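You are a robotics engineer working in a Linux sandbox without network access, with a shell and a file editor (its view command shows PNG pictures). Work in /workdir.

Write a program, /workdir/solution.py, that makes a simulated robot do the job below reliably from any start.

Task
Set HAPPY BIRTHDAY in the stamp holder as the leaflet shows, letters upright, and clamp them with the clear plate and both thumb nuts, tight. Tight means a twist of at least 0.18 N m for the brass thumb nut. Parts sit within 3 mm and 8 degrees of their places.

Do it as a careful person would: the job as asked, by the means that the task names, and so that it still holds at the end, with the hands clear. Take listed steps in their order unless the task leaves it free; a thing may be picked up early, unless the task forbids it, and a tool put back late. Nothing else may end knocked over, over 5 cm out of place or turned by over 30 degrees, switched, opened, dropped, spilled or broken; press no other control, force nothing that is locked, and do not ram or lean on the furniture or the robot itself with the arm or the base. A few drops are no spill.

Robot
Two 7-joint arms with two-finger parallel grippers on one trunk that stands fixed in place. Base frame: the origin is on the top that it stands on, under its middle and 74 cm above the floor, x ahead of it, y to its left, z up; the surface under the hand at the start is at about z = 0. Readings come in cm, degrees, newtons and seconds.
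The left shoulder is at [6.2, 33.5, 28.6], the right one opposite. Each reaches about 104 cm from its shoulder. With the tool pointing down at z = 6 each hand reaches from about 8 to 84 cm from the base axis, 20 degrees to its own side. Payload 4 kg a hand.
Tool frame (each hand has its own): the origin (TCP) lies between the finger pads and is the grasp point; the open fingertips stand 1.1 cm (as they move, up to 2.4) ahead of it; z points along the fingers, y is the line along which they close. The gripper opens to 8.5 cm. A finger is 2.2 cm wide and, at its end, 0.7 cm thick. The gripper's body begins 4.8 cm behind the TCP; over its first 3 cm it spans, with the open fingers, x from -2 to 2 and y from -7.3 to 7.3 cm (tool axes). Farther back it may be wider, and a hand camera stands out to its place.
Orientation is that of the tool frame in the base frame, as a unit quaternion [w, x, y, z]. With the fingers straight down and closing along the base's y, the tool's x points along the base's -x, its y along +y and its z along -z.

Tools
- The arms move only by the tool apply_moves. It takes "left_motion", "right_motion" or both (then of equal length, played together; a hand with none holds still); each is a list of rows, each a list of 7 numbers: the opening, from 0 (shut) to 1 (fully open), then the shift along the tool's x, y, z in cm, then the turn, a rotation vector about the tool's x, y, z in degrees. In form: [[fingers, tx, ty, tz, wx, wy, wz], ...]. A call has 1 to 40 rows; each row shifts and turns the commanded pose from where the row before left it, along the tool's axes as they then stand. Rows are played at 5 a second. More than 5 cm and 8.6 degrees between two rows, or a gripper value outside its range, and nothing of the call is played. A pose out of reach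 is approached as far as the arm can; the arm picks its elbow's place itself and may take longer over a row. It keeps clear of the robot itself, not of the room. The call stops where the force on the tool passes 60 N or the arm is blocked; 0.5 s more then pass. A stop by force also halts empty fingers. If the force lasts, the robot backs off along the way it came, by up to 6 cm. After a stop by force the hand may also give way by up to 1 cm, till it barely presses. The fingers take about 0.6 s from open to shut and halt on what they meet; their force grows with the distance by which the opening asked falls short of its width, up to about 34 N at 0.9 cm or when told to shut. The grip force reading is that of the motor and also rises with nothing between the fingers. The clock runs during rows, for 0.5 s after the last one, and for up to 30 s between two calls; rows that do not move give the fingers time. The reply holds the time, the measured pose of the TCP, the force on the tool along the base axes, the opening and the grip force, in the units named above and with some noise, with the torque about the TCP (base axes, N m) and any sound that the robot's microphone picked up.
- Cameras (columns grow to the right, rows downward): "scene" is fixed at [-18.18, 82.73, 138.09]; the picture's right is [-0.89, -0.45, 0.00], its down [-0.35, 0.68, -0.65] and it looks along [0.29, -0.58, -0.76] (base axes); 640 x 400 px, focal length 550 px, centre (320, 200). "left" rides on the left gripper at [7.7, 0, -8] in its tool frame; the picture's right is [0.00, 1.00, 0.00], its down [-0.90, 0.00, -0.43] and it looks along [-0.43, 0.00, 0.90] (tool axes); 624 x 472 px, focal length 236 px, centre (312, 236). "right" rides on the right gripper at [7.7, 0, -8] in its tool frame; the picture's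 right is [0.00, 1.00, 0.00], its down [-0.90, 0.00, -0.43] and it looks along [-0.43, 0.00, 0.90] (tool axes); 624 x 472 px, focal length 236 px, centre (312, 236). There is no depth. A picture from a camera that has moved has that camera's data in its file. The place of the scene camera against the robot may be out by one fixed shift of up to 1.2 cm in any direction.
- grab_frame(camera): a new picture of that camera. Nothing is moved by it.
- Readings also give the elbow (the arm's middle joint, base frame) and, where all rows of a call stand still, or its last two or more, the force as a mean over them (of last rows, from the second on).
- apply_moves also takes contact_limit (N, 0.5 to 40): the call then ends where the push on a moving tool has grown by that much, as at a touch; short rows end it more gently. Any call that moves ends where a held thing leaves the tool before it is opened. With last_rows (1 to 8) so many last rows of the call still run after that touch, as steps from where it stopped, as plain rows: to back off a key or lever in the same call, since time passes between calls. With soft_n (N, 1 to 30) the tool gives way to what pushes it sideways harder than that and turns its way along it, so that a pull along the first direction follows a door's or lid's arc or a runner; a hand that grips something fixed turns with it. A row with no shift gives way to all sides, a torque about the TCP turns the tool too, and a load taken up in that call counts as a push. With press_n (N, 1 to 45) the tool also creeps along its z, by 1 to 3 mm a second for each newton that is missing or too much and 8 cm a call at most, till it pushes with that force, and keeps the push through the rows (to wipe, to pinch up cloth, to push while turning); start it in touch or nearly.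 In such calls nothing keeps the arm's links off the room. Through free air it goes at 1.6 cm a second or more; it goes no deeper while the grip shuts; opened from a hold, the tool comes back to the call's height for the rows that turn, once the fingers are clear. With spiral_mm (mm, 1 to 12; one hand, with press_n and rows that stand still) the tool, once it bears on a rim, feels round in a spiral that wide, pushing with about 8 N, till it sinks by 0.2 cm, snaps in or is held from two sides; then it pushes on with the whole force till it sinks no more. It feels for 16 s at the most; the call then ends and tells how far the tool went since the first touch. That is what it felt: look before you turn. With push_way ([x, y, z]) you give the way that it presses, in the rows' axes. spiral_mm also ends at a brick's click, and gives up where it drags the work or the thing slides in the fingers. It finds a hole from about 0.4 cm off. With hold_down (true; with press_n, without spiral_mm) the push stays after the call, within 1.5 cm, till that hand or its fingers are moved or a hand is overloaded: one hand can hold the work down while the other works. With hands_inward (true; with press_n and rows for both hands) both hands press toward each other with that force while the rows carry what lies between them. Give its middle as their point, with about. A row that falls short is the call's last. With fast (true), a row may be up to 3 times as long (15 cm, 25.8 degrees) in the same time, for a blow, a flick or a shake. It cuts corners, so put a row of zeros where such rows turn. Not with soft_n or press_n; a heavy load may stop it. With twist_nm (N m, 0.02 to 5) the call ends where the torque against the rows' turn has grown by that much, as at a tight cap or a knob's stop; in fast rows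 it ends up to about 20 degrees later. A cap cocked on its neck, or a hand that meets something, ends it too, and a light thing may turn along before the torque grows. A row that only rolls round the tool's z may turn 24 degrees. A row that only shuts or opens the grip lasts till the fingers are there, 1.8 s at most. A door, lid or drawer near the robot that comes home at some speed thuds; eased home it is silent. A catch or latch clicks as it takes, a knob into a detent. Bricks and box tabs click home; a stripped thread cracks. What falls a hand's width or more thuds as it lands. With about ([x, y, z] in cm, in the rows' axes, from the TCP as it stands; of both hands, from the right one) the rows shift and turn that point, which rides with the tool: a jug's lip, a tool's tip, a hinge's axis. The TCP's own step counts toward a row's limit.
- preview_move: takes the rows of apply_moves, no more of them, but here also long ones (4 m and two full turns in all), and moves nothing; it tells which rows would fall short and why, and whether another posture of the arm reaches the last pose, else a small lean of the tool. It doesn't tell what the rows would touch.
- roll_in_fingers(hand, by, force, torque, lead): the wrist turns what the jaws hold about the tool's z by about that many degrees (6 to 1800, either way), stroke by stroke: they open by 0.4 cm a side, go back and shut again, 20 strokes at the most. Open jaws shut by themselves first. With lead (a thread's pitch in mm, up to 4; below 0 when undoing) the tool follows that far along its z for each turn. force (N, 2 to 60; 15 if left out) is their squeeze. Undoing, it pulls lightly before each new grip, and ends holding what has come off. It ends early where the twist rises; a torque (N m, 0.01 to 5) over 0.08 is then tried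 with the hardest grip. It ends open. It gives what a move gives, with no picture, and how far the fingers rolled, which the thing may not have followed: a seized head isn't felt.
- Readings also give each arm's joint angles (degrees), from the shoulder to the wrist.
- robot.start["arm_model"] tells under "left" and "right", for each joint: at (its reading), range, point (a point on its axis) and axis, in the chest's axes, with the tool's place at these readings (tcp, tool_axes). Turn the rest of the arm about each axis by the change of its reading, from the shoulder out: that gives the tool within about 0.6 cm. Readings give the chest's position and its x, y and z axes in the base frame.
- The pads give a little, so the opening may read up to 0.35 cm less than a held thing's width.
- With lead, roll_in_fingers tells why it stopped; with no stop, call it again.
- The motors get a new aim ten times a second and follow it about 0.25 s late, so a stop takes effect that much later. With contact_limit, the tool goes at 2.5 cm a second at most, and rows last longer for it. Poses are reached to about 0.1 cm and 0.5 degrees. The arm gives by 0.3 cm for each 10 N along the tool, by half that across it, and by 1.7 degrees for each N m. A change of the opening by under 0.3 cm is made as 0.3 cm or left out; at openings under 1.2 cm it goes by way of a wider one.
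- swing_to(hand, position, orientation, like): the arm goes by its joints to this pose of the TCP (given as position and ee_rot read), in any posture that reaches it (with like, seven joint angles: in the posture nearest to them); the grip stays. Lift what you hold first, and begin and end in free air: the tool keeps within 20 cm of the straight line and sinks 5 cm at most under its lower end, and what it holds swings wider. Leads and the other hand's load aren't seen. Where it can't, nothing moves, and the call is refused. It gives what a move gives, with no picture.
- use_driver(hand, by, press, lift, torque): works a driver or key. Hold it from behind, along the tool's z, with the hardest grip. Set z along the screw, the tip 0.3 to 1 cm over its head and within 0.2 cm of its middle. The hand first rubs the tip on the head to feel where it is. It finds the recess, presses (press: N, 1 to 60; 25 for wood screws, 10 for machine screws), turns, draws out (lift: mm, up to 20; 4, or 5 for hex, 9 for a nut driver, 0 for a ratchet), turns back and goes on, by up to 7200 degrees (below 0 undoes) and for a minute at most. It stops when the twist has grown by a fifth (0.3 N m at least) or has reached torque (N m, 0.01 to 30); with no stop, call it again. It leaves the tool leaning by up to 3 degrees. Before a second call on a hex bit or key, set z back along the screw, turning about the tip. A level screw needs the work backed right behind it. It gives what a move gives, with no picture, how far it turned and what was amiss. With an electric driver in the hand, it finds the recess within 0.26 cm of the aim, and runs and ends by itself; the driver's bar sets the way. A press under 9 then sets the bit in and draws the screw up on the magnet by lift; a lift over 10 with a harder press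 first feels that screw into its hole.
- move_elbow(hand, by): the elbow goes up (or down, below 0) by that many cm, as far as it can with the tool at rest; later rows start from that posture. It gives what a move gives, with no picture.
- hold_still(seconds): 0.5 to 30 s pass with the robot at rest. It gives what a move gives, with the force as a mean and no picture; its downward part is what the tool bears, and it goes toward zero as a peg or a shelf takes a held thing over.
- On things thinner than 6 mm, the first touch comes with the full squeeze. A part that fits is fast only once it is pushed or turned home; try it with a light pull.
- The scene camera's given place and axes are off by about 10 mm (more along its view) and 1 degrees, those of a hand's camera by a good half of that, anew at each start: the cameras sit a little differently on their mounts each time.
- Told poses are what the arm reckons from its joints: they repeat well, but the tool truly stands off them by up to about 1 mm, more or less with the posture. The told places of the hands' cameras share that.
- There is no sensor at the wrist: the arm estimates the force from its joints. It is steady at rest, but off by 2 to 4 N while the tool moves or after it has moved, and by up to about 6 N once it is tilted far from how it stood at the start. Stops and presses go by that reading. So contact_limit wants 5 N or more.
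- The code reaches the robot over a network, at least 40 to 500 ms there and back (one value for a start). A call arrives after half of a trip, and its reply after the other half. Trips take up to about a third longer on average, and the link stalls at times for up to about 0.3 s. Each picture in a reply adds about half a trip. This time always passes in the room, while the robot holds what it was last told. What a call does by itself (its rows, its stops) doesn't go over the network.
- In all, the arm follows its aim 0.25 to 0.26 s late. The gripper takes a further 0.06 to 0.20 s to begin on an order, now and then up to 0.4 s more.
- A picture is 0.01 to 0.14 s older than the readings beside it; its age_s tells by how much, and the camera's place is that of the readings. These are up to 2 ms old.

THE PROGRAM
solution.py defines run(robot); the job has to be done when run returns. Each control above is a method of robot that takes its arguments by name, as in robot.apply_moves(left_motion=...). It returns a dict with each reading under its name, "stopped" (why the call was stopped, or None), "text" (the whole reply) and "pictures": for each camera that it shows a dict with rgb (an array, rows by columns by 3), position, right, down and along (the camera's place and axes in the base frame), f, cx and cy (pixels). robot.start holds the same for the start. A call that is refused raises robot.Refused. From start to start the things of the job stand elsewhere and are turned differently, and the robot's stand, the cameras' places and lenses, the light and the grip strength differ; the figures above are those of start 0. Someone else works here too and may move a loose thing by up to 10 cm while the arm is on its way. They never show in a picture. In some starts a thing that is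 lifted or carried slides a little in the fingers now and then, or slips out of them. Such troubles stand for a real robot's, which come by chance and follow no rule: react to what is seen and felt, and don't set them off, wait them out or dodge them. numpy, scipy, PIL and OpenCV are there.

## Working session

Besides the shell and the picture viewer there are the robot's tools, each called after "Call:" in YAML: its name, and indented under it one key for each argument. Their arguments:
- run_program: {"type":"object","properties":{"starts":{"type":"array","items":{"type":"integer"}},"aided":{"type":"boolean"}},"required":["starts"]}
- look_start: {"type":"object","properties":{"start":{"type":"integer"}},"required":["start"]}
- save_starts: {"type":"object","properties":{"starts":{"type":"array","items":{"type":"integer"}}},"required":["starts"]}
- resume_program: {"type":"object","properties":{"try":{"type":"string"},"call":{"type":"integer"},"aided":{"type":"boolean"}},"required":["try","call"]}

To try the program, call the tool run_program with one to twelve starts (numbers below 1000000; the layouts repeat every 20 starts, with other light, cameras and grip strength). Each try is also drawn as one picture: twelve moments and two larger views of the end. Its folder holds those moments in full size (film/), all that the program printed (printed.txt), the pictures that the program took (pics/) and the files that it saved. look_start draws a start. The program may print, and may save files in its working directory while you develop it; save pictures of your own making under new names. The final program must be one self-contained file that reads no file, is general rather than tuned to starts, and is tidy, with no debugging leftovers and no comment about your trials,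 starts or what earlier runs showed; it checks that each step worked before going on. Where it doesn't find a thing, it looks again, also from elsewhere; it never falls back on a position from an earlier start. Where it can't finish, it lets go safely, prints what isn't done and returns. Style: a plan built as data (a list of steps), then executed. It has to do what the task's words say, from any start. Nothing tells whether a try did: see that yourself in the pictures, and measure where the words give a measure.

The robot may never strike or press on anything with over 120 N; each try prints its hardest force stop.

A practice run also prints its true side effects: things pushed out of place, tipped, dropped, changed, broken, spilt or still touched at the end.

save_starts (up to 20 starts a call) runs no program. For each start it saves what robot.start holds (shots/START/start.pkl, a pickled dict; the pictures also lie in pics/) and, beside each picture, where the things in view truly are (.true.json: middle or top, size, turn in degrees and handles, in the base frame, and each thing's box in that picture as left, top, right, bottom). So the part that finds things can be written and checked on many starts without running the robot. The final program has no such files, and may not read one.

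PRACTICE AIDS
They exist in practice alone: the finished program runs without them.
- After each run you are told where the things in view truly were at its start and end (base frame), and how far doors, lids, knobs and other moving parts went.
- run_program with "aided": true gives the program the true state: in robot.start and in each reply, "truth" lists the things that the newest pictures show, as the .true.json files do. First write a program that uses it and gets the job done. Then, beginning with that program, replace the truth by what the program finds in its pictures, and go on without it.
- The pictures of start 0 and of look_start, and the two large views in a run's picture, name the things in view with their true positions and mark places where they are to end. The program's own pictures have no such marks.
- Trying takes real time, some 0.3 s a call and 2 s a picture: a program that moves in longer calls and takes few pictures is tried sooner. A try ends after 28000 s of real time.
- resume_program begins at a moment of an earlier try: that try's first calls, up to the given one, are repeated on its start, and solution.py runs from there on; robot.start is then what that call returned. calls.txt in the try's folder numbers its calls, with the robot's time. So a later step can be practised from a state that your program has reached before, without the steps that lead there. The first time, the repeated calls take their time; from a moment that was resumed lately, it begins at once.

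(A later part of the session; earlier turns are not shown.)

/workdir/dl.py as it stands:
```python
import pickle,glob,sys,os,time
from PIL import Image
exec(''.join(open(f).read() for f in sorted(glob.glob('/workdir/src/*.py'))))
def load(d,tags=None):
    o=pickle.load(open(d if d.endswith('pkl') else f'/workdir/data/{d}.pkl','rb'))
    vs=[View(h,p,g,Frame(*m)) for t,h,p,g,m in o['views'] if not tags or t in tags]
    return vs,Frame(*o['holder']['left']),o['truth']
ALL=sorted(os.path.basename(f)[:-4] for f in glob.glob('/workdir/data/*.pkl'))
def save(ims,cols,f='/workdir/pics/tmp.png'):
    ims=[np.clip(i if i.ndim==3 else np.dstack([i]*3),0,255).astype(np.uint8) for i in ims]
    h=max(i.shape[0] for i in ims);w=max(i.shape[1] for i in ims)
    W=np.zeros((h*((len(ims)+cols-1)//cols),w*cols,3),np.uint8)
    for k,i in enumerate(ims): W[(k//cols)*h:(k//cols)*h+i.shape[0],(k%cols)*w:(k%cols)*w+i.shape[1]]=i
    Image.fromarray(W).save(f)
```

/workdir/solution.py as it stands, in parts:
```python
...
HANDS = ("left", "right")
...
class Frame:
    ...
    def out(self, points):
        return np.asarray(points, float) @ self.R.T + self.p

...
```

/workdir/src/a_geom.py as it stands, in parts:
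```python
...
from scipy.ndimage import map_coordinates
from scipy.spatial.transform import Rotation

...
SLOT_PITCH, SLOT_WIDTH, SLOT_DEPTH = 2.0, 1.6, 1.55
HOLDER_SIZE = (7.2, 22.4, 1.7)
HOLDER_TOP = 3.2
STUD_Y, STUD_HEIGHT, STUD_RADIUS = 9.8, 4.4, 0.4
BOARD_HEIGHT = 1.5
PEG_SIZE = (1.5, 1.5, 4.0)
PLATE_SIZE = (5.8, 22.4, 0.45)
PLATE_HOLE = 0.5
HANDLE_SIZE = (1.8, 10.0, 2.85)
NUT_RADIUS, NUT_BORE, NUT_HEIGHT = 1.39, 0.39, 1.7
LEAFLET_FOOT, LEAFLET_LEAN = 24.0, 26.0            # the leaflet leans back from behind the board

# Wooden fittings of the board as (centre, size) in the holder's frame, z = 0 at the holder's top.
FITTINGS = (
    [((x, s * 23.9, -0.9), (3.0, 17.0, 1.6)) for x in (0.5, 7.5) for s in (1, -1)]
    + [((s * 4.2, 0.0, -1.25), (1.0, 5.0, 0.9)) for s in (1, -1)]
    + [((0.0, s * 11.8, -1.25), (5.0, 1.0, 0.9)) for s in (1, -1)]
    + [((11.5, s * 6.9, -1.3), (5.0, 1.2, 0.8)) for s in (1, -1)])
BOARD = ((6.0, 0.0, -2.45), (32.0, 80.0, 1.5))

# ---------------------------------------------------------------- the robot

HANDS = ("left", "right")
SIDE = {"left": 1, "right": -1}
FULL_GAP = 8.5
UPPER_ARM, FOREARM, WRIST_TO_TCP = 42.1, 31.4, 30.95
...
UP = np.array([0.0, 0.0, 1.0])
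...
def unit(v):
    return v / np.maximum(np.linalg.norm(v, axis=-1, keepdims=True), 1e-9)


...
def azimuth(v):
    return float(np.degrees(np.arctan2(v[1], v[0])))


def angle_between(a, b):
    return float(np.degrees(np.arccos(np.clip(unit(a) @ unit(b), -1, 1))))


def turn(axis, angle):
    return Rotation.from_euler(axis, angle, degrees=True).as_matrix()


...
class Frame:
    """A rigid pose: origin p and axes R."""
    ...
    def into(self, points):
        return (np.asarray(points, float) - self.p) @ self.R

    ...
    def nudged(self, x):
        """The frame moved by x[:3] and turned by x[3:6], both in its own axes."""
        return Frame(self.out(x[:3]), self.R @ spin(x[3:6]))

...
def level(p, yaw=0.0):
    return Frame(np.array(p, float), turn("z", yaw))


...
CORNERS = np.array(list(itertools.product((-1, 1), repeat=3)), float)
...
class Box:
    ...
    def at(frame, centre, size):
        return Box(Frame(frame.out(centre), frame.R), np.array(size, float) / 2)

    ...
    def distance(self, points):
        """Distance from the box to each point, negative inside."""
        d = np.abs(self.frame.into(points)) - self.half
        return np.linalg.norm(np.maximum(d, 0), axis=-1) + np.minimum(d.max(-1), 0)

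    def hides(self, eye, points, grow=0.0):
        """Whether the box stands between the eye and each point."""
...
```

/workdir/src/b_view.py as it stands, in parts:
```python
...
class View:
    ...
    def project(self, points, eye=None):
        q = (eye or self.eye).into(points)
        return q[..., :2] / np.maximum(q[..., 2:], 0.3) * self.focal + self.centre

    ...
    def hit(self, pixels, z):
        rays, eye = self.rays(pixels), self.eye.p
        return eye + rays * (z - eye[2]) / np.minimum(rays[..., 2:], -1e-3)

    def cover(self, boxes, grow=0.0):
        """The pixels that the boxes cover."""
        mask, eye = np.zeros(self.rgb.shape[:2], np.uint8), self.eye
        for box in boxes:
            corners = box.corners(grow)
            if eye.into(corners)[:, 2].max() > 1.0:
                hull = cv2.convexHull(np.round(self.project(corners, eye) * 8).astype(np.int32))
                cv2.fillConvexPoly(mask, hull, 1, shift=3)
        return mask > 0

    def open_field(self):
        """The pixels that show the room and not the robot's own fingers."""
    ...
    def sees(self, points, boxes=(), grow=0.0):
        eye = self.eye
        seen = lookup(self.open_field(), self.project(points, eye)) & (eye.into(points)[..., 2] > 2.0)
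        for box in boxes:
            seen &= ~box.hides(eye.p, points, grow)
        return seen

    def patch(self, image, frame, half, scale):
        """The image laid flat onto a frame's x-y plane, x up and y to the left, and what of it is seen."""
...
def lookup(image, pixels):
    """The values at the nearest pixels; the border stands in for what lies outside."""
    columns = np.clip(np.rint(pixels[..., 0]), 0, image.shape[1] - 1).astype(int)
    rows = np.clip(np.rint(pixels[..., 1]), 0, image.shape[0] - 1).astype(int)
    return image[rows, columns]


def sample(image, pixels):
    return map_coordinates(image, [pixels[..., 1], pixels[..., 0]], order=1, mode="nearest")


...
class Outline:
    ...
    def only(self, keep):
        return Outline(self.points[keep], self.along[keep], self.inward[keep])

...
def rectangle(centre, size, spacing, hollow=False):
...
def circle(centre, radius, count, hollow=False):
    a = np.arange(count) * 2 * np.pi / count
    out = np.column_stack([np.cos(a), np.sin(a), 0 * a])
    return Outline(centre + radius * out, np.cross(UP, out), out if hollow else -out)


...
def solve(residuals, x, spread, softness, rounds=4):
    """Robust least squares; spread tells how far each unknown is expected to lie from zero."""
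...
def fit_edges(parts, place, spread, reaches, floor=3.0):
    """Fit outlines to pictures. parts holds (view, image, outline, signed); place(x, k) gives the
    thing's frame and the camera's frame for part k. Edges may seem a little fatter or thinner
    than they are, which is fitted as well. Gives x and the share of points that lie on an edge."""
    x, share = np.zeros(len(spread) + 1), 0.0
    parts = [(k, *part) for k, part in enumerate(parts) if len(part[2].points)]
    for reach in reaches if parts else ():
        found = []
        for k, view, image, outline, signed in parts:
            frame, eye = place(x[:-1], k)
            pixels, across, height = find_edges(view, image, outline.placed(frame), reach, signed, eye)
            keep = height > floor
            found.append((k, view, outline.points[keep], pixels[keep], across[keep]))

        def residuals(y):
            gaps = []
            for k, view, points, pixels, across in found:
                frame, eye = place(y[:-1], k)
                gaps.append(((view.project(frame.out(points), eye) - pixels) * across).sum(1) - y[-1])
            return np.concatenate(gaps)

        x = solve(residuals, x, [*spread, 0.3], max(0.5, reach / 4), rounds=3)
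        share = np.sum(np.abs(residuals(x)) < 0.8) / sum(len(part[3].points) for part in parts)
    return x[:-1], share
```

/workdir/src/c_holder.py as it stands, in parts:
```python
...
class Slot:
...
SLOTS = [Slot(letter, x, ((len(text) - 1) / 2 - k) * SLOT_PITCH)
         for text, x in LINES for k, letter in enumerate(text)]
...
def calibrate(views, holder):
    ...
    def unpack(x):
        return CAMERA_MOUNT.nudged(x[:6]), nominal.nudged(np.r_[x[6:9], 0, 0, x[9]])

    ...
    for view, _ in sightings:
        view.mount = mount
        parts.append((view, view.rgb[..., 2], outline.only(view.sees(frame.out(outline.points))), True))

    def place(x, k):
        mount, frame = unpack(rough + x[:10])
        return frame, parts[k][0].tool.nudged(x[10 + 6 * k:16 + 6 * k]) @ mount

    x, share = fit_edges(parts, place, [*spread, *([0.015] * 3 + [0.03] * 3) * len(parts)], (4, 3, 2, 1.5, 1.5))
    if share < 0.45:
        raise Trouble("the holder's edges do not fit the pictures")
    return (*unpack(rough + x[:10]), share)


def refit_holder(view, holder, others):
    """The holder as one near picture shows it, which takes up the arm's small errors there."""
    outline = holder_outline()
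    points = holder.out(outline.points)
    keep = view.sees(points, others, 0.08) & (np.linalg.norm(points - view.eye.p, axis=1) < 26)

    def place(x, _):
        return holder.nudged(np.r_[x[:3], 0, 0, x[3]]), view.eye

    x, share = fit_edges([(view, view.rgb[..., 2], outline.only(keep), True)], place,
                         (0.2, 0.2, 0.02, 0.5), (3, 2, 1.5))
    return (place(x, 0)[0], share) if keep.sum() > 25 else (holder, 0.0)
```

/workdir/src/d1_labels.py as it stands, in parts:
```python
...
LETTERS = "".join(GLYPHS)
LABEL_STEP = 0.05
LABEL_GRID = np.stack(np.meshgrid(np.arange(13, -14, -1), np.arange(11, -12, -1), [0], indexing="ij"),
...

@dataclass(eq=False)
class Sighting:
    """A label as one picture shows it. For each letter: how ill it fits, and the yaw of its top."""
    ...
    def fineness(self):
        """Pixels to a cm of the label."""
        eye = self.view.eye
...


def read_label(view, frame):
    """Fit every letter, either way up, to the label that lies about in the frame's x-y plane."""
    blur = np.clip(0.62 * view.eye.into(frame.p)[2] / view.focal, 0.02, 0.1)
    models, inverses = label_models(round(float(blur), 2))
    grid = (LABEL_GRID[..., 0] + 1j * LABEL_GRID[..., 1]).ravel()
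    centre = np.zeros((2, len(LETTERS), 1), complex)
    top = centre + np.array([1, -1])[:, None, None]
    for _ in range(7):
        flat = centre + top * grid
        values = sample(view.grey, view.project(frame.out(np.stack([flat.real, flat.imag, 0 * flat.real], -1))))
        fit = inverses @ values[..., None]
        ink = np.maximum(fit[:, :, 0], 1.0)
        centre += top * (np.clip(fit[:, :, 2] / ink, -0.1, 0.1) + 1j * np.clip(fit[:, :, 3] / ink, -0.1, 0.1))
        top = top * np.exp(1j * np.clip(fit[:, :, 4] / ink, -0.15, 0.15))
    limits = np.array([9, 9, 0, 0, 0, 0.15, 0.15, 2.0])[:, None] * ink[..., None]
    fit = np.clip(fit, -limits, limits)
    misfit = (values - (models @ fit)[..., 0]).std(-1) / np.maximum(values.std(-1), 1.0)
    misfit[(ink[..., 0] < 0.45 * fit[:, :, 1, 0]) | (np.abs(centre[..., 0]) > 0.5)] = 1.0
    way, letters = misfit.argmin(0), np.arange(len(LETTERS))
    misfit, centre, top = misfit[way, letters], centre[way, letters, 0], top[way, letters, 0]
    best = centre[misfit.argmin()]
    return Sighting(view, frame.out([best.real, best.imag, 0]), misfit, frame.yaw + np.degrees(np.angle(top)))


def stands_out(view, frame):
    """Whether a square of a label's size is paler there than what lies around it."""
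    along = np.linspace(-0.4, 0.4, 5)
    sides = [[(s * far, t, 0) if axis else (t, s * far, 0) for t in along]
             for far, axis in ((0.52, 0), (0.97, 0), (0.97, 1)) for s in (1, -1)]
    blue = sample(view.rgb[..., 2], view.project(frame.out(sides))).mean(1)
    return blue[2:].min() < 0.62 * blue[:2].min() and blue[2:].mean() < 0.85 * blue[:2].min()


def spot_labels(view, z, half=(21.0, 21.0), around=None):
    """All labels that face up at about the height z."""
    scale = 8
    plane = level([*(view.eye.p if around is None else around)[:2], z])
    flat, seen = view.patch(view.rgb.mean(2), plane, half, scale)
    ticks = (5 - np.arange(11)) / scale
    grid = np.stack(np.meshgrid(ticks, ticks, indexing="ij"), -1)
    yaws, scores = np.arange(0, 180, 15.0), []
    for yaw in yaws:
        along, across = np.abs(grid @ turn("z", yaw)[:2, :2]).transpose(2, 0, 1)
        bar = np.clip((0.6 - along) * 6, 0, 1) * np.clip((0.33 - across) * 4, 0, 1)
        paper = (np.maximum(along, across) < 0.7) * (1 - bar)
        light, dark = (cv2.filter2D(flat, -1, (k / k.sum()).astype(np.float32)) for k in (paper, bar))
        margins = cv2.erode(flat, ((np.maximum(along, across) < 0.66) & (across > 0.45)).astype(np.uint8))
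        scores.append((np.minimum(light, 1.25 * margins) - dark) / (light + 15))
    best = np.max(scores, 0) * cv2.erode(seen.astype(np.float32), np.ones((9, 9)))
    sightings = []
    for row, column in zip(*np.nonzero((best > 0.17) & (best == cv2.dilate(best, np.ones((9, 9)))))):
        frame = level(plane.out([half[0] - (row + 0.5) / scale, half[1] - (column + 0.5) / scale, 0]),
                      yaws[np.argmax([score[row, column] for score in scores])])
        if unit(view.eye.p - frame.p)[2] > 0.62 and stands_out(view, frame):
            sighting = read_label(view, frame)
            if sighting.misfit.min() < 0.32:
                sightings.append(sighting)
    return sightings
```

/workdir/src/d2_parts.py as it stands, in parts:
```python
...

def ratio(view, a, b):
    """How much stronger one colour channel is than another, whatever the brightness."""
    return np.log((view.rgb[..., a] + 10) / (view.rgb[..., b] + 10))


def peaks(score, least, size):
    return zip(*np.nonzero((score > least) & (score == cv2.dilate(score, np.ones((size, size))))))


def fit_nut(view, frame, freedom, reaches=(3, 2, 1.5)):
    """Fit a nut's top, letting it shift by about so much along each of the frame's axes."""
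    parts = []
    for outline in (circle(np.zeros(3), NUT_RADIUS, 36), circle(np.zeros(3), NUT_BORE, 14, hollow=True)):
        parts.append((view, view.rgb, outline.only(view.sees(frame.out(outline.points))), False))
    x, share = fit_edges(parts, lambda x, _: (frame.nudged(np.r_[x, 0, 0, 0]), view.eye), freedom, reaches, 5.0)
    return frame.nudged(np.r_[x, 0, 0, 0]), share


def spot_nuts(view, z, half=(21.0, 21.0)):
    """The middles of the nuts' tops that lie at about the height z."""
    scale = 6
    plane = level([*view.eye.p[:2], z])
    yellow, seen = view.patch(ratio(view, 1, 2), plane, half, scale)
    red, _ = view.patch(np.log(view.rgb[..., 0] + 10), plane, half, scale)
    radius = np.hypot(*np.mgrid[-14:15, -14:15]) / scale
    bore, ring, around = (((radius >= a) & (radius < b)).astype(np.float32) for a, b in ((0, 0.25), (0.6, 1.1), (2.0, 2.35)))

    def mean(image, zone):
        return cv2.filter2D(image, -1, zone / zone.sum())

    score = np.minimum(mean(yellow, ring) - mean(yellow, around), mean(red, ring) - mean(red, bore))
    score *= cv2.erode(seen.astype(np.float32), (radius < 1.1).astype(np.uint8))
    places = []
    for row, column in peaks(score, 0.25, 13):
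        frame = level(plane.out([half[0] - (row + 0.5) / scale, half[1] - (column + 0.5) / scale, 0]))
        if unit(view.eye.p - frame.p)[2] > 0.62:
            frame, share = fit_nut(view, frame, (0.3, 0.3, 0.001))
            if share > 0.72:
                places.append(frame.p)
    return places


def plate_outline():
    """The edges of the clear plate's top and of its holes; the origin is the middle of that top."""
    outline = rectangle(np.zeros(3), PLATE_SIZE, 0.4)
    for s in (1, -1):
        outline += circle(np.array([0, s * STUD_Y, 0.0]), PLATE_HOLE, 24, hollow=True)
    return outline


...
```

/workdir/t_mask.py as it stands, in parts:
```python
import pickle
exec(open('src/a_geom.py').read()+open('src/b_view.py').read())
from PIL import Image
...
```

```bash
cd /workdir && cat > t_col.py <<'E'
from dl import *
for d in ALL:
    vs,holder,truth=load(d,('survey',))
    for h in HANDS:
        R={}
        for v in vs:
            if v.hand!=h: continue
            w=ratio(v,0,2); g=ratio(v,0,1)
            P=dict(holder=[(0,y,0) for y in range(-7,8)],mat=[(-7,y,-1.7) for y in range(-38,39,2)],table=[(x,y,-3.2) for x in (5,10,15,20) for y in (-44,-48,44,48)],
                   rack=[(x+dx,s*y,-.1) for x in (.5,7.5) for dx in (-1.1,0,1.1) for y in (19.3,23.9,28.5) for s in (1,-1)],leaf=[(27,y,3) for y in range(-10,11,2)])
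            for k,p in P.items():
                p=holder.out(p); p=p[v.sees(p)]; R.setdefault(k,[]).extend(zip(lookup(w,v.project(p)),lookup(v.grey,v.project(p))))
            for t in truth:
                if t['name'].endswith(' peg') and t['tilt']>3:
                    p=np.array([t['centre']])
                    if v.sees(p)[0]: R.setdefault('lying',[]).extend(zip(lookup(w,v.project(p)),lookup(v.grey,v.project(p))))
        if R: print(d,h[0],' '.join('%s %.2f/%d'%(k,*np.median(x,0)) for k,x in R.items() if x))
E
python3 t_col.py
```

```text
009_start1 l holder 0.10/160 mat 0.02/69 table 0.14/170 rack 0.50/135 leaf 0.18/122
009_start1 r holder 0.06/171 mat -0.04/68 table 0.13/130 rack 0.50/101 leaf 0.13/104 lying 0.56/109
009_start13 l holder 0.13/181 mat 0.04/89 table 0.17/218 rack 0.49/173 leaf 0.18/165
009_start17 l holder -0.09/243 mat -0.21/107 table -0.07/213 rack 0.25/178 leaf -0.04/188
009_start6 l holder 0.06/179 mat -0.04/81 table 0.10/171 rack 0.43/140 leaf 0.12/140 lying 0.40/145
010_start0 l holder -0.08/153 mat -0.21/95 table -0.05/244 rack 0.26/182 leaf -0.04/146 lying 0.28/198
010_start0 r holder -0.03/126 mat -0.16/76 table -0.00/151 rack 0.35/113 leaf 0.01/110
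010_start11 l holder -0.05/241 mat -0.16/103 table -0.02/213 rack 0.30/190 leaf 0.00/174 lying 0.26/197
010_start15 l holder 0.11/139 mat -0.01/83 table 0.13/217 rack 0.46/164 leaf 0.14/169
010_start15 r holder 0.12/127 mat 0.00/74 table 0.15/159 rack 0.53/120 leaf 0.17/114
010_start5 l holder 0.06/202 mat -0.03/94 table 0.11/199 rack 0.44/158 leaf 0.14/143
010_start5 r holder 0.06/202 mat -0.03/80 table 0.13/129 rack 0.49/119 leaf 0.13/156
010_start6 l holder 0.06/184 mat -0.05/82 table 0.10/172 rack 0.44/141 leaf 0.13/158 lying 0.42/148
010_start6 r holder 0.02/179 mat -0.07/75 table 0.08/123 rack 0.44/109 leaf 0.11/112
010_start9 l holder 0.10/184 mat 0.00/80 table 0.14/180 rack 0.47/153 leaf 0.16/129
010_start9 r holder 0.13/174 mat 0.04/74 table 0.19/125 rack 0.58/110 leaf 0.20/91
```

```bash
cd /workdir && python3 - <<'E'
s=open('src/b_view.py').read()
s=s.replace('''Gives x and the share of points that lie on an edge."""
    x, share = np.zeros(len(spread) + 1), 0.0
    parts = [(k, *part) for k, part in enumerate(parts) if len(part[2].points)]
    for reach in reaches if parts else ():
        found = []
        for k, view, image, outline, signed in parts:
''','''Gives x and, for each part, the share of points on an edge."""
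    x, shares = np.zeros(len(spread) + 1), np.zeros(len(parts))
    used = [(k, *part) for k, part in enumerate(parts) if len(part[2].points)]
    for reach in reaches if used else ():
        found = []
        for k, view, image, outline, signed in used:
''')
s=s.replace('''            return np.concatenate(gaps)

        x = solve(residuals, x, [*spread, 0.3], max(0.5, reach / 4), rounds=3)
        share = np.sum(np.abs(residuals(x)) < 0.8) / sum(len(part[3].points) for part in parts)
    return x[:-1], share''','''            return gaps

        x = solve(lambda y: np.concatenate(residuals(y)), x, [*spread, 0.3], max(0.5, reach / 4), rounds=3)
        for (k, _, _, outline, _), gaps in zip(used, residuals(x)):
            shares[k] = np.sum(np.abs(gaps) < 0.8) / len(outline.points)
    return x[:-1], shares''')
s=s.replace('''def sample(image, pixels):''','''def ratio(view, a, b):
    """How much stronger one colour channel is than another, whatever the brightness."""
    return np.log((view.rgb[..., a] + 10) / (view.rgb[..., b] + 10))


def peaks(score, least, size):
    return zip(*np.nonzero((score > least) & (score == cv2.dilate(score, np.ones((size, size))))))


def sample(image, pixels):''')
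s=s.replace('''    def cover(self''','''    def fineness(self, point):
        """Pixels to a cm of a level face at the point."""
        eye, ray = self.eye, unit(point - self.eye.p)
        return self.focal / max(eye.into(point)[2], 1.0) * np.sqrt(max(-ray[2], 0) / max(ray @ eye.R[:, 2], 0.1))

    def cover(self''')
open('src/b_view.py','w').write(s)

s=open('src/c_holder.py').read()
s=s.replace("x, share = fit_edges(parts, place, [*spread","x, shares = fit_edges(parts, place, [*spread").replace("    if share < 0.45:","    if shares.mean() < 0.5:").replace("return (*unpack(rough + x[:10]), share)","return unpack(rough + x[:10])")
s=s.replace('''    x, share = fit_edges([(view''','''    x, shares = fit_edges([(view''').replace('''True)], place,
                         (0.2''','''True)], place,
                          (0.2''').replace("return (place(x, 0)[0], share) if keep.sum() > 25 else (holder, 0.0)","return place(x, 0)[0] if keep.sum() > 25 and shares[0] > 0.5 else None")
s=s.replace('which takes up the arm\'s small errors there."""','which takes up the arm\'s small errors there; or None."""')
open('src/c_holder.py','w').write(s)

s=open('src/d1_labels.py').read()
i=s.index('@dataclass(eq=False)\nclass Sighting'); j=s.index('def read_label')
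s=s[:i]+s[j:]
s=s.replace('''    """Fit every letter, either way up, to the label that lies about in the frame's x-y plane."""''','''    """Fit every letter, either way up, to a label that lies about at the frame.
    Gives the best letter, its frame and how ill it fits."""''')
i=s.index('    way, letters = misfit.argmin(0)'); j=s.index('def stands_out')
s=s[:i]+'''    best = np.unravel_index(misfit.argmin(), misfit.shape)
    centre, top = centre[best][0], top[best][0]
    return LETTERS[best[1]], frame @ level([centre.real, centre.imag, 0], np.degrees(np.angle(top))), misfit[best]


'''+s[j:]
s=s.replace('''def spot_labels(view, z, half=(21.0, 21.0), around=None):
    """All labels that face up at about the height z."""
    scale = 8
    plane = level([*(view.eye.p if around is None else around)[:2], z])''','''def spot_labels(view, z):
    """The letters and frames of all labels that face up at about the height z."""
    scale, half = 8, (21.0, 21.0)
    plane = level([*view.eye.p[:2], z])''')
i=s.index('    sightings = []')
s=s[:i]+'''    found = []
    for row, column in peaks(best, 0.17, 9):
        frame = level(plane.out([half[0] - (row + 0.5) / scale, half[1] - (column + 0.5) / scale, 0]),
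                      yaws[np.argmax([score[row, column] for score in scores])])
        if unit(view.eye.p - frame.p)[2] > 0.62 and view.fineness(frame.p) > 8 and stands_out(view, frame):
            letter, frame, misfit = read_label(view, frame)
            if misfit < LABEL_MISFIT:
                found.append((letter, frame))
    return found
'''
s=s.replace("LABEL_STEP = 0.05","SYMMETRIC = \"HIN\"\nLABEL_STEP, LABEL_MISFIT = 0.05, 0.32")
open('src/d1_labels.py','w').write(s)

s=open('src/d2_parts.py').read()
i=s.index('def ratio'); j=s.index('def fit_nut')
s=s[:i]+s[j:]
s=s.replace("x, share = fit_edges(parts, lambda x, _: (frame.nudged(np.r_[x, 0, 0, 0]), view.eye), freedom, reaches, 5.0)\n    return frame.nudged(np.r_[x, 0, 0, 0]), share","x, shares = fit_edges(parts, lambda x, _: (frame.nudged(np.r_[x, 0, 0, 0]), view.eye), freedom, reaches, 5.0)\n    return frame.nudged(np.r_[x, 0, 0, 0]), shares.mean()")
s=s.replace('''def spot_nuts(view, z, half=(21.0, 21.0)):
    """The middles of the nuts' tops that lie at about the height z."""
    scale = 6''','''def spot_nuts(view, z):
    """The names and frames of all nuts whose tops lie at about the height z."""
    scale, half = 6, (21.0, 21.0)''')
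s=s.replace("    places = []","    found = []").replace("places.append(frame.p)\n    return places","found.append((NUT, frame))\n    return found")
s=s.replace('''    bore, ring, around = (((radius >= a) & (radius < b)).astype(np.float32) for a, b in ((0, 0.25), (0.6, 1.1), (2.0, 2.35)))''','''    bore, ring, around = (((radius >= a) & (radius < b)).astype(np.float32)
                          for a, b in ((0, 0.25), (0.6, 1.1), (2.0, 2.35)))''')
i=s.index('def plate_outline')
s=s[:i]+'''def plate_boxes(plate):
    """The clear plate and its handle; the plate's frame lies in the middle of its top."""
    return [Box.at(plate, (0, 0, -PLATE_SIZE[2] / 2), PLATE_SIZE), Box.at(plate, (0, 0, HANDLE_SIZE[2] / 2), HANDLE_SIZE)]


def fit_plate(view, plate, freedom, reaches, others=()):
    """Fit the plate's edges and holes, letting it shift and turn by about so much in its own axes."""
    holes = [circle(np.array([0, s * STUD_Y, 0.0]), PLATE_HOLE, 24, hollow=True) for s in (1, -1)]
    parts = []
    for outline in (rectangle(np.zeros(3), PLATE_SIZE, 0.4), holes[0] + holes[1]):
        seen = view.sees(plate.out(outline.points), [plate_boxes(plate)[1], *others], 0.25)
        parts.append((view, view.rgb[..., 2], outline.only(seen & (seen.sum() > 15)), True))
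    x, shares = fit_edges(parts, lambda x, _: (plate.nudged(x), view.eye), freedom, reaches, 1.5)
    return plate.nudged(x), shares.min()


def spot_plate(view, z, others):
    """Find the plate, whose top lies at about the height z, by its brown handle. Gives its frame or None."""
    scale, reach, half = 4, 6.5, (16.0, 16.0)
    plane = level([*view.eye.p[:2], z + HANDLE_SIZE[2] / 2])
    flat, seen = view.patch(ratio(view, 0, 1), plane, half, scale)
    flat = np.clip(flat - np.median(flat[seen]), 0, 0.6) * seen
    ticks = reach - np.arange(int(2 * reach * scale) + 1) / scale
    grid = np.stack(np.meshgrid(ticks, ticks, indexing="ij"), -1)
    best = (0.0, None, None)
    for yaw in np.arange(-90, 90, 3.0):
        beyond = (np.abs(grid @ turn("z", yaw)[:2, :2]) - (1.1, 5.3)).max(-1)
        inside, around = beyond < 0, (beyond > 0.5) & (beyond < 1.3)
        score = cv2.filter2D(flat, -1, (inside / inside.sum() - around / around.sum()).astype(np.float32),
                             borderType=cv2.BORDER_CONSTANT)
        _, top, _, cell = cv2.minMaxLoc(score)
        if top > best[0]:
            best = (top, cell, yaw)
    if best[0] < 0.15:
        return None
    _, (column, row), yaw = best
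    guess = level([*plane.out([half[0] - (row + 0.5) / scale, half[1] - (column + 0.5) / scale, 0])[:2], z], yaw)
    for along in (0, 0.6, -0.6, 1.2, -1.2):
        plate, share = fit_plate(view, guess.nudged(np.r_[0, along, 0, 0, 0, 0]),
                                 (0.5, 0.5, 0.001, 0.001, 0.001, 3), (7, 4, 3, 2, 1.5), others)
        if share > 0.75:
            return plate
    return None
'''
open('src/d2_parts.py','w').write(s)

s=open('src/a_geom.py').read()
s=s.replace("from scipy.spatial.transform","from scipy.optimize import minimize\nfrom scipy.spatial.transform")
s=s.replace("PEG_SIZE = (1.5, 1.5, 4.0)\n","PEG_SIZE, RUBBER_SIZE = (1.5, 1.5, 4.0), (1.0, 1.0, 0.44)\n")
s=s.replace("NUT_RADIUS, NUT_BORE, NUT_HEIGHT = 1.39, 0.39, 1.7\n","NUT_RADIUS, NUT_BORE, NUT_HEIGHT = 1.39, 0.39, 1.7\nNUT, PLATE, FALLEN = \"nut\", \"plate\", \"fallen peg\"\n")
s=s.replace("BOARD = ((6.0, 0.0, -2.45), (32.0, 80.0, 1.5))\n","""BOARD = ((6.0, 0.0, -2.45), (32.0, 80.0, 1.5))
BOARD_RIM = ([((6.0 + s * 15.7, 0.0, -2.45), (0.8, 80.0, 1.5)) for s in (1, -1)]
             + [((6.0, s * 39.7, -2.45), (32.0, 0.8, 1.5)) for s in (1, -1)])
RACK_SLOTS = np.array([(x, s * y) for x in (0.5, 7.5) for y in (17.0, 21.6, 26.2, 30.8) for s in (1, -1)])
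RACK_FLOOR, PLATE_REST = 0.2, 1.25                 # a rack's slots and the resting plate's top, over the board
WORK_WIDTH = 57.0                                  # the hands keep within this to either side of the holder
""")
open('src/a_geom.py','w').write(s)
E
cat > src/d3_fallen.py <<'E'


# ---------------------------------------------------------------- pegs that have fallen over

def peg_parts(frame):
    """A peg's wooden body and its rubber letter; the frame lies in the middle of the label."""
    length = PEG_SIZE[2] - RUBBER_SIZE[2]
    return (Box.at(frame, (0, 0, -length / 2), (*PEG_SIZE[:2], length)),
            Box.at(frame, (0, 0, -length - RUBBER_SIZE[2] / 2), RUBBER_SIZE))


def lying(middle, heading, rise=0.0, roll=0.0):
    """The frame of a peg whose label points along the heading and rises by so many degrees."""
    R = Rotation.from_euler("ZYZ", [heading, 90 - rise, roll], degrees=True).as_matrix()
    return Frame(middle + R[:, 2] * PEG_SIZE[2] / 2, R)


def middle_of(peg):
    return peg.out([0, 0, -PEG_SIZE[2] / 2])


def stray_colours(view, bench):
    """Two images, from -1 to 1: where wood and where red rubber shows that no known thing accounts for."""
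    mat = bench.holder.out([(x, y, BOARD_HEIGHT - HOLDER_TOP) for x in range(-9, 22, 2) for y in range(-39, 40, 2)])
    known = bench.coloured()
    mat = view.project(mat[view.sees(mat, known)])
    free = view.open_field() & ~view.cover(known, 0.18) & (len(mat) > 8)
    warm, red = (image - (np.percentile(lookup(image, mat), 40) if len(mat) else 0)
                 for image in (ratio(view, 0, 2), ratio(view, 0, 1)))
    red = np.clip((red - 0.55) / 0.2, 0, 1)
    return np.clip((warm - 0.31) / 0.1, -1, 1 - 1.5 * red) * free, red * free


def spot_fallen(views, bench):
    """The places where several pictures agree on a stray piece of wood."""
    rays = []
    for k, view in enumerate(views):
        wood = cv2.morphologyEx((stray_colours(view, bench)[0] > 0.3).astype(np.uint8), cv2.MORPH_OPEN, np.ones((5, 5)))
        _, _, stats, centres = cv2.connectedComponentsWithStats(wood)
        for area, centre in zip(stats[1:, cv2.CC_STAT_AREA], centres[1:]):
            p = view.hit(centre, 2.0)
            if view.fineness(p) > 5 and 1.5 < area / view.fineness(p) ** 2 < 18:
                rays.append((k, (view.eye.p, view.rays(centre))))
    places = []
    for (k, a), (m, b) in itertools.combinations(rays, 2):
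        p, miss = meet([a, b], 2.0)
        if k != m and angle_between(a[1], b[1]) > 10 and miss < 0.5 and -0.5 < p[2] < 5.0 and bench.within_reach(p):
            places.append(p)
    found = []
    while places:
        near = np.linalg.norm(np.array(places)[:, None] - places, axis=2) < 1.5
        group = near[near.sum(1).argmax()]
        found.append(np.median(np.array(places)[group], 0))
        places = [p for p in places if np.linalg.norm(p - found[-1]) > 2.5]
    return found


class Shadow:
    """The stray colours of one picture around a place, against which a peg's outline is tried."""

    def __init__(self, view, bench, place):
        self.view, self.eye = view, view.eye
        scale = view.focal / max(self.eye.into(place)[2], 5.0)
        self.size = int(9 * scale)
        self.corner = np.round(view.project(place) - self.size / 2)
        hidden = view.cover([box for box in bench.slabs() if box.hides(self.eye.p, place - 0.5 * UP)])
        cut = np.float32([[1, 0, -self.corner[0]], [0, 1, -self.corner[1]]])
        self.wood, self.red = (cv2.warpAffine((image * ~hidden / scale ** 2).astype(np.float32), cut, (self.size,) * 2)
                               for image in stray_colours(view, bench))

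    def fill(self, points):
        mask = np.zeros((self.size,) * 2, np.uint8)
        pixels = np.round((self.view.project(points, self.eye) - self.corner) * 8).astype(np.int32)
        return cv2.fillConvexPoly(mask, cv2.convexHull(pixels), 255, cv2.LINE_AA, 3).astype(np.float32) / 255

    def masks(self, peg):
        body, rubber = (box.corners(-0.06) for box in peg_parts(peg))
        wood, red = self.fill(body), self.fill(rubber)
        if peg.into(self.eye.p)[2] > 0:
            return wood - self.fill(body[1::2]), red * (1 - wood)
        return wood * (1 - red), red

    def score(self, peg):
        wood, red = self.masks(peg)
        return np.vdot(wood, self.wood) + 2 * np.vdot(red, self.red)

    def agreement(self, peg):
        """How much of the outline is wood, from -1 to 1, and over how many square cm that is seen."""
        wood = self.masks(peg)[0]
        area = np.vdot(wood, np.abs(self.wood))
        return np.vdot(wood, self.wood) / max(area, 1e-3), area


def fit_fallen(views, bench, place):
    """The frame of the peg that lies or leans at about the place, or None."""
    shadows = [Shadow(view, bench, place) for view in views if view.sees(place[None])[0]]
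    if len(shadows) < 2:
        return None

    def pose(x):
        return lying(x[:3], *(20 * x[3:]))

    def misfit(x):
        return 0.05 * x[5] ** 2 - np.mean([shadow.score(pose(x)) for shadow in shadows])

    def polish(x, free):
        steps = np.eye(6)[free]
        y = minimize(lambda y: misfit(x + y @ steps), np.zeros(len(free)), method="Nelder-Mead", options=dict(
            initial_simplex=0.4 * np.eye(len(free) + 1)[:, 1:], xatol=0.02, fatol=0.003, maxfev=350)).x
        return x + y @ steps

    starts = [np.r_[place - 0.3 * UP, heading / 20, rise / 20, 0] for heading in range(0, 180, 15)
              for rise in (-35, 0, 35)]
    x = polish(min(starts, key=misfit), [0, 1, 2, 3, 4])
    other_end = np.r_[x[:3] + pose(x).R[:, 2] * RUBBER_SIZE[2], x[3] + 9, -x[4], 0]
    x = min((polish(start, [0, 1, 2, 3, 4, 5]) for start in (x, other_end)), key=misfit)
    flat = np.r_[x[:2], bench.floor(x[:3], slots=False) + PEG_SIZE[0] / 2, x[3], 0, 0]
    if abs(x[2] - flat[2]) < 0.45 and abs(20 * x[4]) < 12:
        x = polish(flat, [0, 1, 3])
    checks = [shadow.agreement(pose(x)) for shadow in shadows]
    clear = [share for share, area in checks if area > 2.0]
    return pose(x) if len(clear) >= 2 and min(clear) > 0.55 else None
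E
cat > src/d4_bench.py <<'E'


# ---------------------------------------------------------------- what stands where

def meet(rays, z):
    """The point nearest to some rays, drawn weakly toward the height z, and how far it misses them."""
    across = [np.eye(3) - np.outer(way, way) for _, way in rays]
    p = np.linalg.solve(sum(across) + np.diag([0, 0, 0.002]),
                        sum(a @ eye for a, (eye, _) in zip(across, rays)) + 0.002 * z * UP)
    return p, max(np.linalg.norm(a @ (p - eye)) for a, (eye, _) in zip(across, rays))


def ray_at(ray, z):
    eye, way = ray
    return eye + way * (z - eye[2]) / way[2]


@dataclass(eq=False)
class Thing:
    """A loose thing. Its frame lies in the middle of its top; a peg's x points to the letter's top."""
    name: str
    frame: Frame
    rays: list = field(default_factory=list)
    fineness: float = 0.0

    @property
    def size(self):
        return {NUT: (2 * NUT_RADIUS, 2 * NUT_RADIUS, NUT_HEIGHT), PLATE: PLATE_SIZE}.get(self.name, PEG_SIZE)

    @property
    def boxes(self):
        if self.name == PLATE:
            return plate_boxes(self.frame)
        return [Box.at(self.frame, (0, 0, -self.size[2] / 2), self.size)]


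class Bench:
    """The board with its fittings, the things that lie loose and those that have been put in place."""

    def __init__(self, holder):
        self.holder = holder
        self.loose, self.placed = [], []

    def named(self, name):
        return [thing for thing in self.loose if thing.name == name]

    def forget(self, things):
        self.loose = [thing for thing in self.loose if thing not in things]

    def fixed(self, parts):
        return [Box.at(self.holder, centre, size) for centre, size in parts]

    def slabs(self):
        return self.fixed([BOARD, ((0, 0, -HOLDER_SIZE[2] / 2), HOLDER_SIZE)])

    def standing(self, without=None):
        """All that rises from the board."""
        studs = [((0, s * STUD_Y, STUD_HEIGHT / 2), (2 * STUD_RADIUS, 2 * STUD_RADIUS, STUD_HEIGHT)) for s in (1, -1)]
        things = [box for thing in self.loose + self.placed if thing is not without for box in thing.boxes]
        return self.slabs()[1:] + self.fixed(studs + FITTINGS) + things

    def coloured(self):
        """All that is known to be of wood or brass."""
        return self.fixed(FITTINGS + BOARD_RIM) + [thing.boxes[-1] for thing in self.loose + self.placed
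                                                   if thing.name != FALLEN]

    def obstacles(self, without=None):
        """All that a hand could meet. The leaflet is taken to stand no nearer than a thing that leans on it."""
        foot = LEAFLET_FOOT
        if without is not None:
            corners = self.holder.into(without.boxes[0].corners())
            foot = max(foot, np.max(corners[:, 0] - (corners[:, 2] + HOLDER_TOP) * np.tan(np.radians(LEAFLET_LEAN))))
        leaflet = self.holder @ Frame(np.array([foot, 0, -HOLDER_TOP]), turn("y", LEAFLET_LEAN))
        bounds = [((0, s * (WORK_WIDTH + 20), 0), (200, 40, 200)) for s in (1, -1)]
        return [Box.at(leaflet, (10, 0, 14), (20, 200, 33)), self.slabs()[0], *self.standing(without),
                *self.fixed([((0, 0, -HOLDER_TOP - 10), (200, 200, 20)), *bounds])]

    def within_reach(self, p):
        x, y, z = self.holder.into(p)
        return -20 < x < LEAFLET_FOOT + 2 + (z + HOLDER_TOP) / 2 and abs(y) < WORK_WIDTH

    def floor(self, p, slots=True):
        """The height at which a thing rests at that place."""
        q, board = self.holder.into(p)[:2], self.holder.p[2] - HOLDER_SIZE[2]
        if slots and np.abs(RACK_SLOTS - q).max(1).min() < 0.7:
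            return board + RACK_FLOOR
        if (np.abs(q) < np.array(HOLDER_SIZE[:2]) / 2).all():
            return self.holder.p[2] - SLOT_DEPTH * (slots and any(np.abs(q - (s.x, s.y)).max() < 0.5 for s in SLOTS))
        return board if (np.abs(q - BOARD[0][:2]) < np.array(BOARD[1][:2]) / 2).all() else board - BOARD_HEIGHT

    def free_spots(self, without):
        """Places on the board with room around them, the roomiest first, well apart."""
        grid = self.holder.out([(x, y, -HOLDER_SIZE[2]) for x in range(-7, 20) for y in range(-36, 37, 2)])
        room = np.min([box.distance(grid + 0.8 * UP) for box in self.standing(without)], 0)
        spots = []
        for k in np.argsort(-room):
            if room[k] > 2.4 and all(np.linalg.norm(grid[k] - p) > 5 for p, _ in spots):
                spots.append((grid[k], room[k]))
        return spots

    def notice(self, view):
        """Bring the standing pegs and the nuts up to date with a picture. Gives those that it shows."""
        board = self.holder.p[2] - HOLDER_SIZE[2]
        found = spot_labels(view, board + PEG_SIZE[2]) + spot_nuts(view, board + NUT_HEIGHT)
        shown = [self.merge(view, name, frame) for name, frame in found if self.within_reach(frame.p)]
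        for thing in self.loose:
            top = thing.frame.out(CORNERS[::2] * (0.6 * thing.size[0], 0.6 * thing.size[1], 0))
            if (thing not in shown and thing.name not in (PLATE, FALLEN) and view.fineness(thing.frame.p) > 10
                    and unit(view.eye.p - thing.frame.p)[2] > 0.72 and view.sees(top, self.standing(thing), 0.2).all()):
                self.forget([thing])
        return shown

    def merge(self, view, name, frame):
        """Add a sighting to the thing that it shows, which may be a new one or may have been moved."""
        seen = Thing(name, frame, [(view.eye.p, unit(frame.p - view.eye.p))], view.fineness(frame.p))
        ray, height = seen.rays[0], seen.size[2]

        def miss(thing):
            return np.linalg.norm(ray_at(ray, thing.frame.p[2]) - thing.frame.p)

        if any(miss(thing) < 1.0 or (name == thing.name == NUT and miss(thing) < 6) for thing in self.placed):
            return None
        thing = min((t for t in self.loose if t.size == seen.size and t.name != FALLEN
                     and miss(t) < (2.5 if t.name == name else 1.0)), key=miss, default=seen)
        rays = thing.rays + [ray]
        p, gap = meet(rays, frame.p[2])
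        if gap > 0.3 or abs(p[2] - self.floor(p) - height) > 0.7 or not thing.rays:
            rays, p, thing.fineness = [ray], frame.p, 0.0
        top = self.floor(p) + height
        if seen.fineness > 0.85 * thing.fineness or abs(top - thing.frame.p[2]) > 0.5:
            thing.name, thing.fineness, thing.frame = name, seen.fineness, Frame(ray_at(ray, top), frame.R)
        thing.rays = rays[-4:]
        if thing is seen:
            self.loose.append(thing)
        return thing

    def notice_plate(self, view):
        others = [box for thing in self.loose if thing.name != PLATE for box in thing.boxes]
        board = self.holder.p[2] - HOLDER_SIZE[2]
        frame = spot_plate(view, board + PLATE_REST, others)
        if frame is not None:
            self.forget(self.named(PLATE))
            self.loose.append(Thing(PLATE, frame))
        return frame

    def notice_fallen(self, views):
        """Look for fallen pegs in pictures that were taken one after the other."""
        for place in spot_fallen(views, self):
            nearest = sorted((view for view in views if view.sees(place[None])[0]),
                             key=lambda view: np.linalg.norm(view.eye.p - place))
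            frame = fit_fallen(nearest[:4], self, place)
            if frame is not None:
                self.forget([peg for peg in self.named(FALLEN)
                             if np.linalg.norm(middle_of(peg.frame) - middle_of(frame)) < 1.5])
                self.loose.append(Thing(FALLEN, frame))
E
cat > t_bench.py <<'E'
from dl import *
ims=[]
for d in sys.argv[1:] or ALL:
    vs,holder,truth=load(d,('survey',)); B=Bench(holder); t0=time.time()
    for v in vs:
        B.notice(v)
        if not B.named(PLATE): B.notice_plate(v)
    t1=time.time(); c=spot_fallen(vs,B); B.notice_fallen(vs)
    print(d,len(vs),'%.1f %.1f'%(t1-t0,time.time()-t1),''.join(sorted(t.name for t in B.loose if len(t.name)==1)),len(B.named(NUT)),len(B.named(PLATE)),'cands',[holder.into(p).round().tolist() for p in c])
    for t in B.loose:
        if t.name==FALLEN:
            m=middle_of(t.frame); T=min(truth,key=lambda x:np.linalg.norm(x['centre']-m))
            print('   fallen',m.round(2),'az %.0f tilt %.0f roll %.0f'%(azimuth(t.frame.R[:,2]),t.frame.tilt,np.degrees(np.arcsin(t.frame.R[2,1]))),'|',T['name'],T['centre'],T['yaw'],T['tilt'])
            for v in sorted([v for v in vs if v.sees(m[None])[0]],key=lambda v:np.linalg.norm(v.eye.p-m))[:4]:
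                u=v.project(m); im=cv2.resize(cv2.getRectSubPix(v.rgb,(70,70),tuple(map(float,u))),None,fx=2.5,fy=2.5,interpolation=cv2.INTER_CUBIC)
                for b,col in zip(peg_parts(t.frame),((0,255,0),(0,0,255))):
                    cv2.polylines(im,[cv2.convexHull(((v.project(b.corners())-u+35)*2.5).astype(np.int32))],True,col,1)
                ims.append(im)
        elif len(t.name)==1 and t.name not in 'EKN':
            T=min(truth,key=lambda x:np.linalg.norm(x['centre']+2*UP-t.frame.p)); e=t.frame.p-T['centre']-2*UP
            if np.abs(e).max()>0.27 or T['name'].split()[1].upper()!=t.name: print('   bad',t.name,t.frame.p.round(2),T['name'],e.round(2))
save(ims,8)
E
python3 t_bench.py
```

```text
009_start1 10 1.8 0.6 ABDEHHIKNPRTYY 2 1 cands [[5.0, -46.0, -2.0], [24.0, -17.0, -1.0]]
   fallen [ 26.99 -52.84   0.75] az -134 tilt 90 roll 0 | letter p peg [26.9, -52.7, 0.8] 137.0 90
   fallen [ 45.69 -23.6    2.36] az -2 tilt 64 roll 7 | letter a peg [45.8, -23.5, 2.5] 2.0 54
009_start13 5 0.8 0.1 ABDEHIPTY 2 1 cands []
009_start17 5 0.8 0.1 ABDEHIPTY 2 1 cands []
009_start6 5 0.9 0.3 ADEHIPRT 1 1 cands [[5.0, 31.0, -0.0]]
   fallen [31.49 34.37  2.27] az 102 tilt 90 roll -0 | letter y peg [31.5, 34.4, 2.3] -169.0 90
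010_start0 10 1.6 0.4 AABDEHHKNPPRTYY 2 1 cands [[24.0, 18.0, -2.0]]
   fallen [51.32 11.01  1.41] az -180 tilt 119 roll -2 | letter i peg [51.0, 11.1, 1.3] -1.0 65
010_start11 5 0.8 0.3 ADEHIRTY 1 1 cands [[5.0, 13.0, -1.0]]
   fallen [26.72 11.42  2.25] az 157 tilt 90 roll 0 | letter p peg [26.4, 11.6, 2.3] -171.0 90
010_start15 10 1.6 0.2 AABDEHHIKNPPRTYY 2 1 cands []
010_start5 10 1.6 0.4 ABDEHHIKNPPRTYY 2 1 cands [[23.0, -25.0, -2.0]]
   fallen [ 49.62 -16.62   2.08] az 2 tilt 7 roll -0 | letter a peg [49.9, -16.6, 2.0] -179.0 0
010_start6 10 1.7 0.5 AABDEHHIKNPPRTY 2 1 cands [[4.0, 31.0, -0.0]]
   fallen [31.48 34.34  2.3 ] az 102 tilt 90 roll 0 | letter y peg [31.5, 34.4, 2.3] -169.0 90
010_start9 10 1.9 0.4 AABDEHIKNPRTYY 2 1 cands [[4.0, -27.0, 0.0]]
   fallen [ 26.16 -29.57   2.85] az 81 tilt 80 roll -5 | letter h peg [26.2, -29.4, 3.5] -90.0 0<string>:612: RuntimeWarning: overflow encountered in multiply
```

View /workdir/pics/tmp.png

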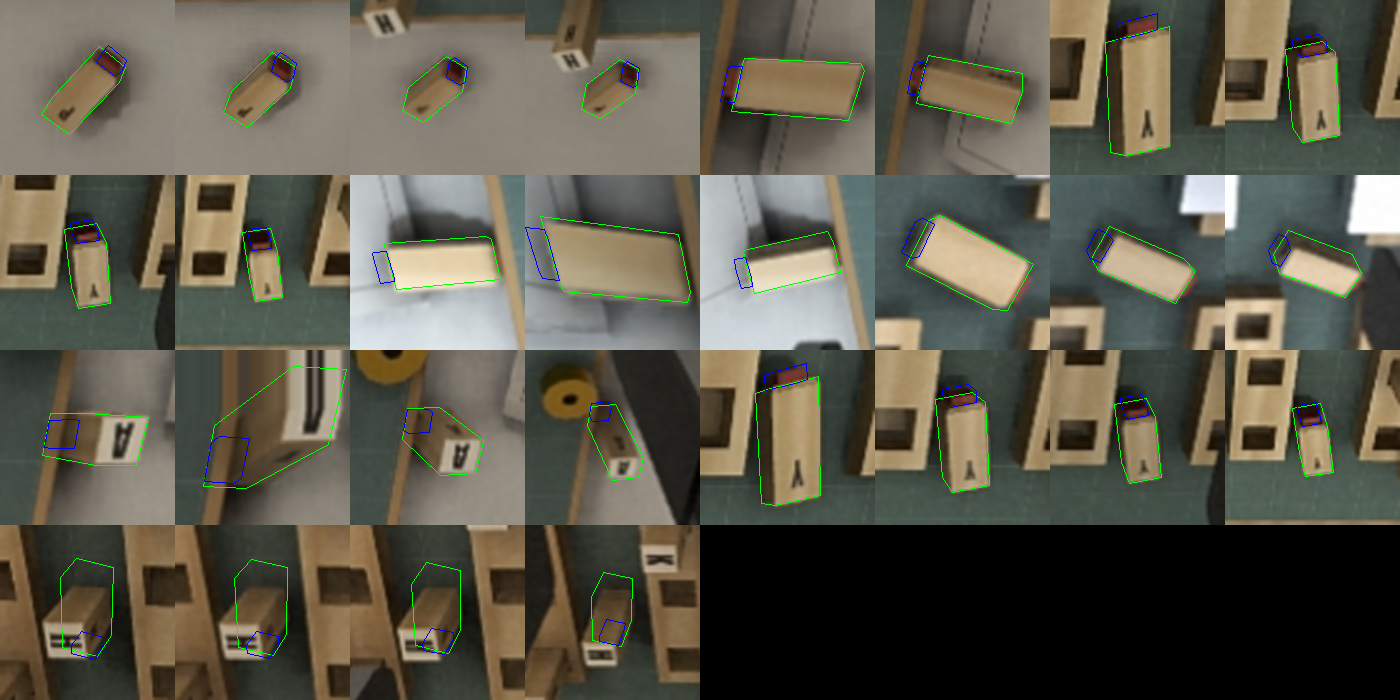

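```bash
cd /workdir && cat > t_dbg.py <<'E'
from dl import *
ims=[]
for d,top,yaw in [('010_start9',(26.2,-29.4,5.5),0),('010_start9',(36,-39,5.5),-27),('010_start5',(49.9,-16.6,4.0),-89)]:
    vs,holder,truth=load(d,('survey',)); top=np.array(top)
    for v in vs:
        if v.sees(top[None])[0] and unit(v.eye.p-top)[2]>0.6:
            L,f,m=read_label(v,level(top,yaw)); g=level(ray_at((v.eye.p,unit(f.p-v.eye.p)),5.5),f.yaw)
            S=[s for s in spot_labels(v,5.5) if np.linalg.norm(s[1].p-g.p)<0.6]
            print(d,L,round(m,2),round(read_label(v,g)[2],2),'fine %.1f steep %.2f'%(v.fineness(top),unit(v.eye.p-top)[2]),stands_out(v,f),stands_out(v,g),[s[0] for s in S],(f.p-top).round(2))
            ims.append(v.patch(v.rgb,f,(1.3,1.3),50)[0])
vs,holder,truth=load('010_start11',('survey',)); v=vs[0]; u=v.project(np.array([26.4,11.6,2.3])).astype(int)
r=ratio(v,0,1)[u[1]-30:u[1]+30,u[0]-30:u[0]+30]; print(np.percentile(r,[20,50,80,97,99,100]).round(2))
save(ims,10)
E
python3 t_dbg.py
```

```text
010_start9 H 0.25 0.25 fine 7.3 steep 0.64 True True [] [ 0.09 -0.16  0.  ]
010_start9 H 0.24 0.24 fine 9.2 steep 0.78 True True ['H'] [ 0.04 -0.15  0.  ]
010_start9 H 0.23 0.22 fine 10.0 steep 0.82 True True ['H'] [ 0.   -0.15  0.  ]
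010_start9 H 0.38 0.4 fine 10.1 steep 0.83 True True ['H'] [-0.02 -0.11  0.  ]
010_start9 P 0.22 0.22 fine 7.3 steep 0.65 True True [] [ 0.09 -0.02  0.  ]
010_start9 P 0.21 0.21 fine 7.6 steep 0.69 True True [] [ 0.07 -0.04  0.  ]
010_start9 P 0.21 0.21 fine 7.6 steep 0.69 True True [] [ 0.04 -0.03  0.  ]
010_start5 A 0.23 0.33 fine 9.4 steep 0.81 True True [] [-0.11  0.04  0.  ]
010_start5 A 0.17 0.35 fine 12.4 steep 0.88 True True [] [-0.02  0.01  0.  ]
[-0.16 -0.05  0.09  0.15  0.23  0.37]<string>:612: RuntimeWarning: overflow encountered in multiply
```

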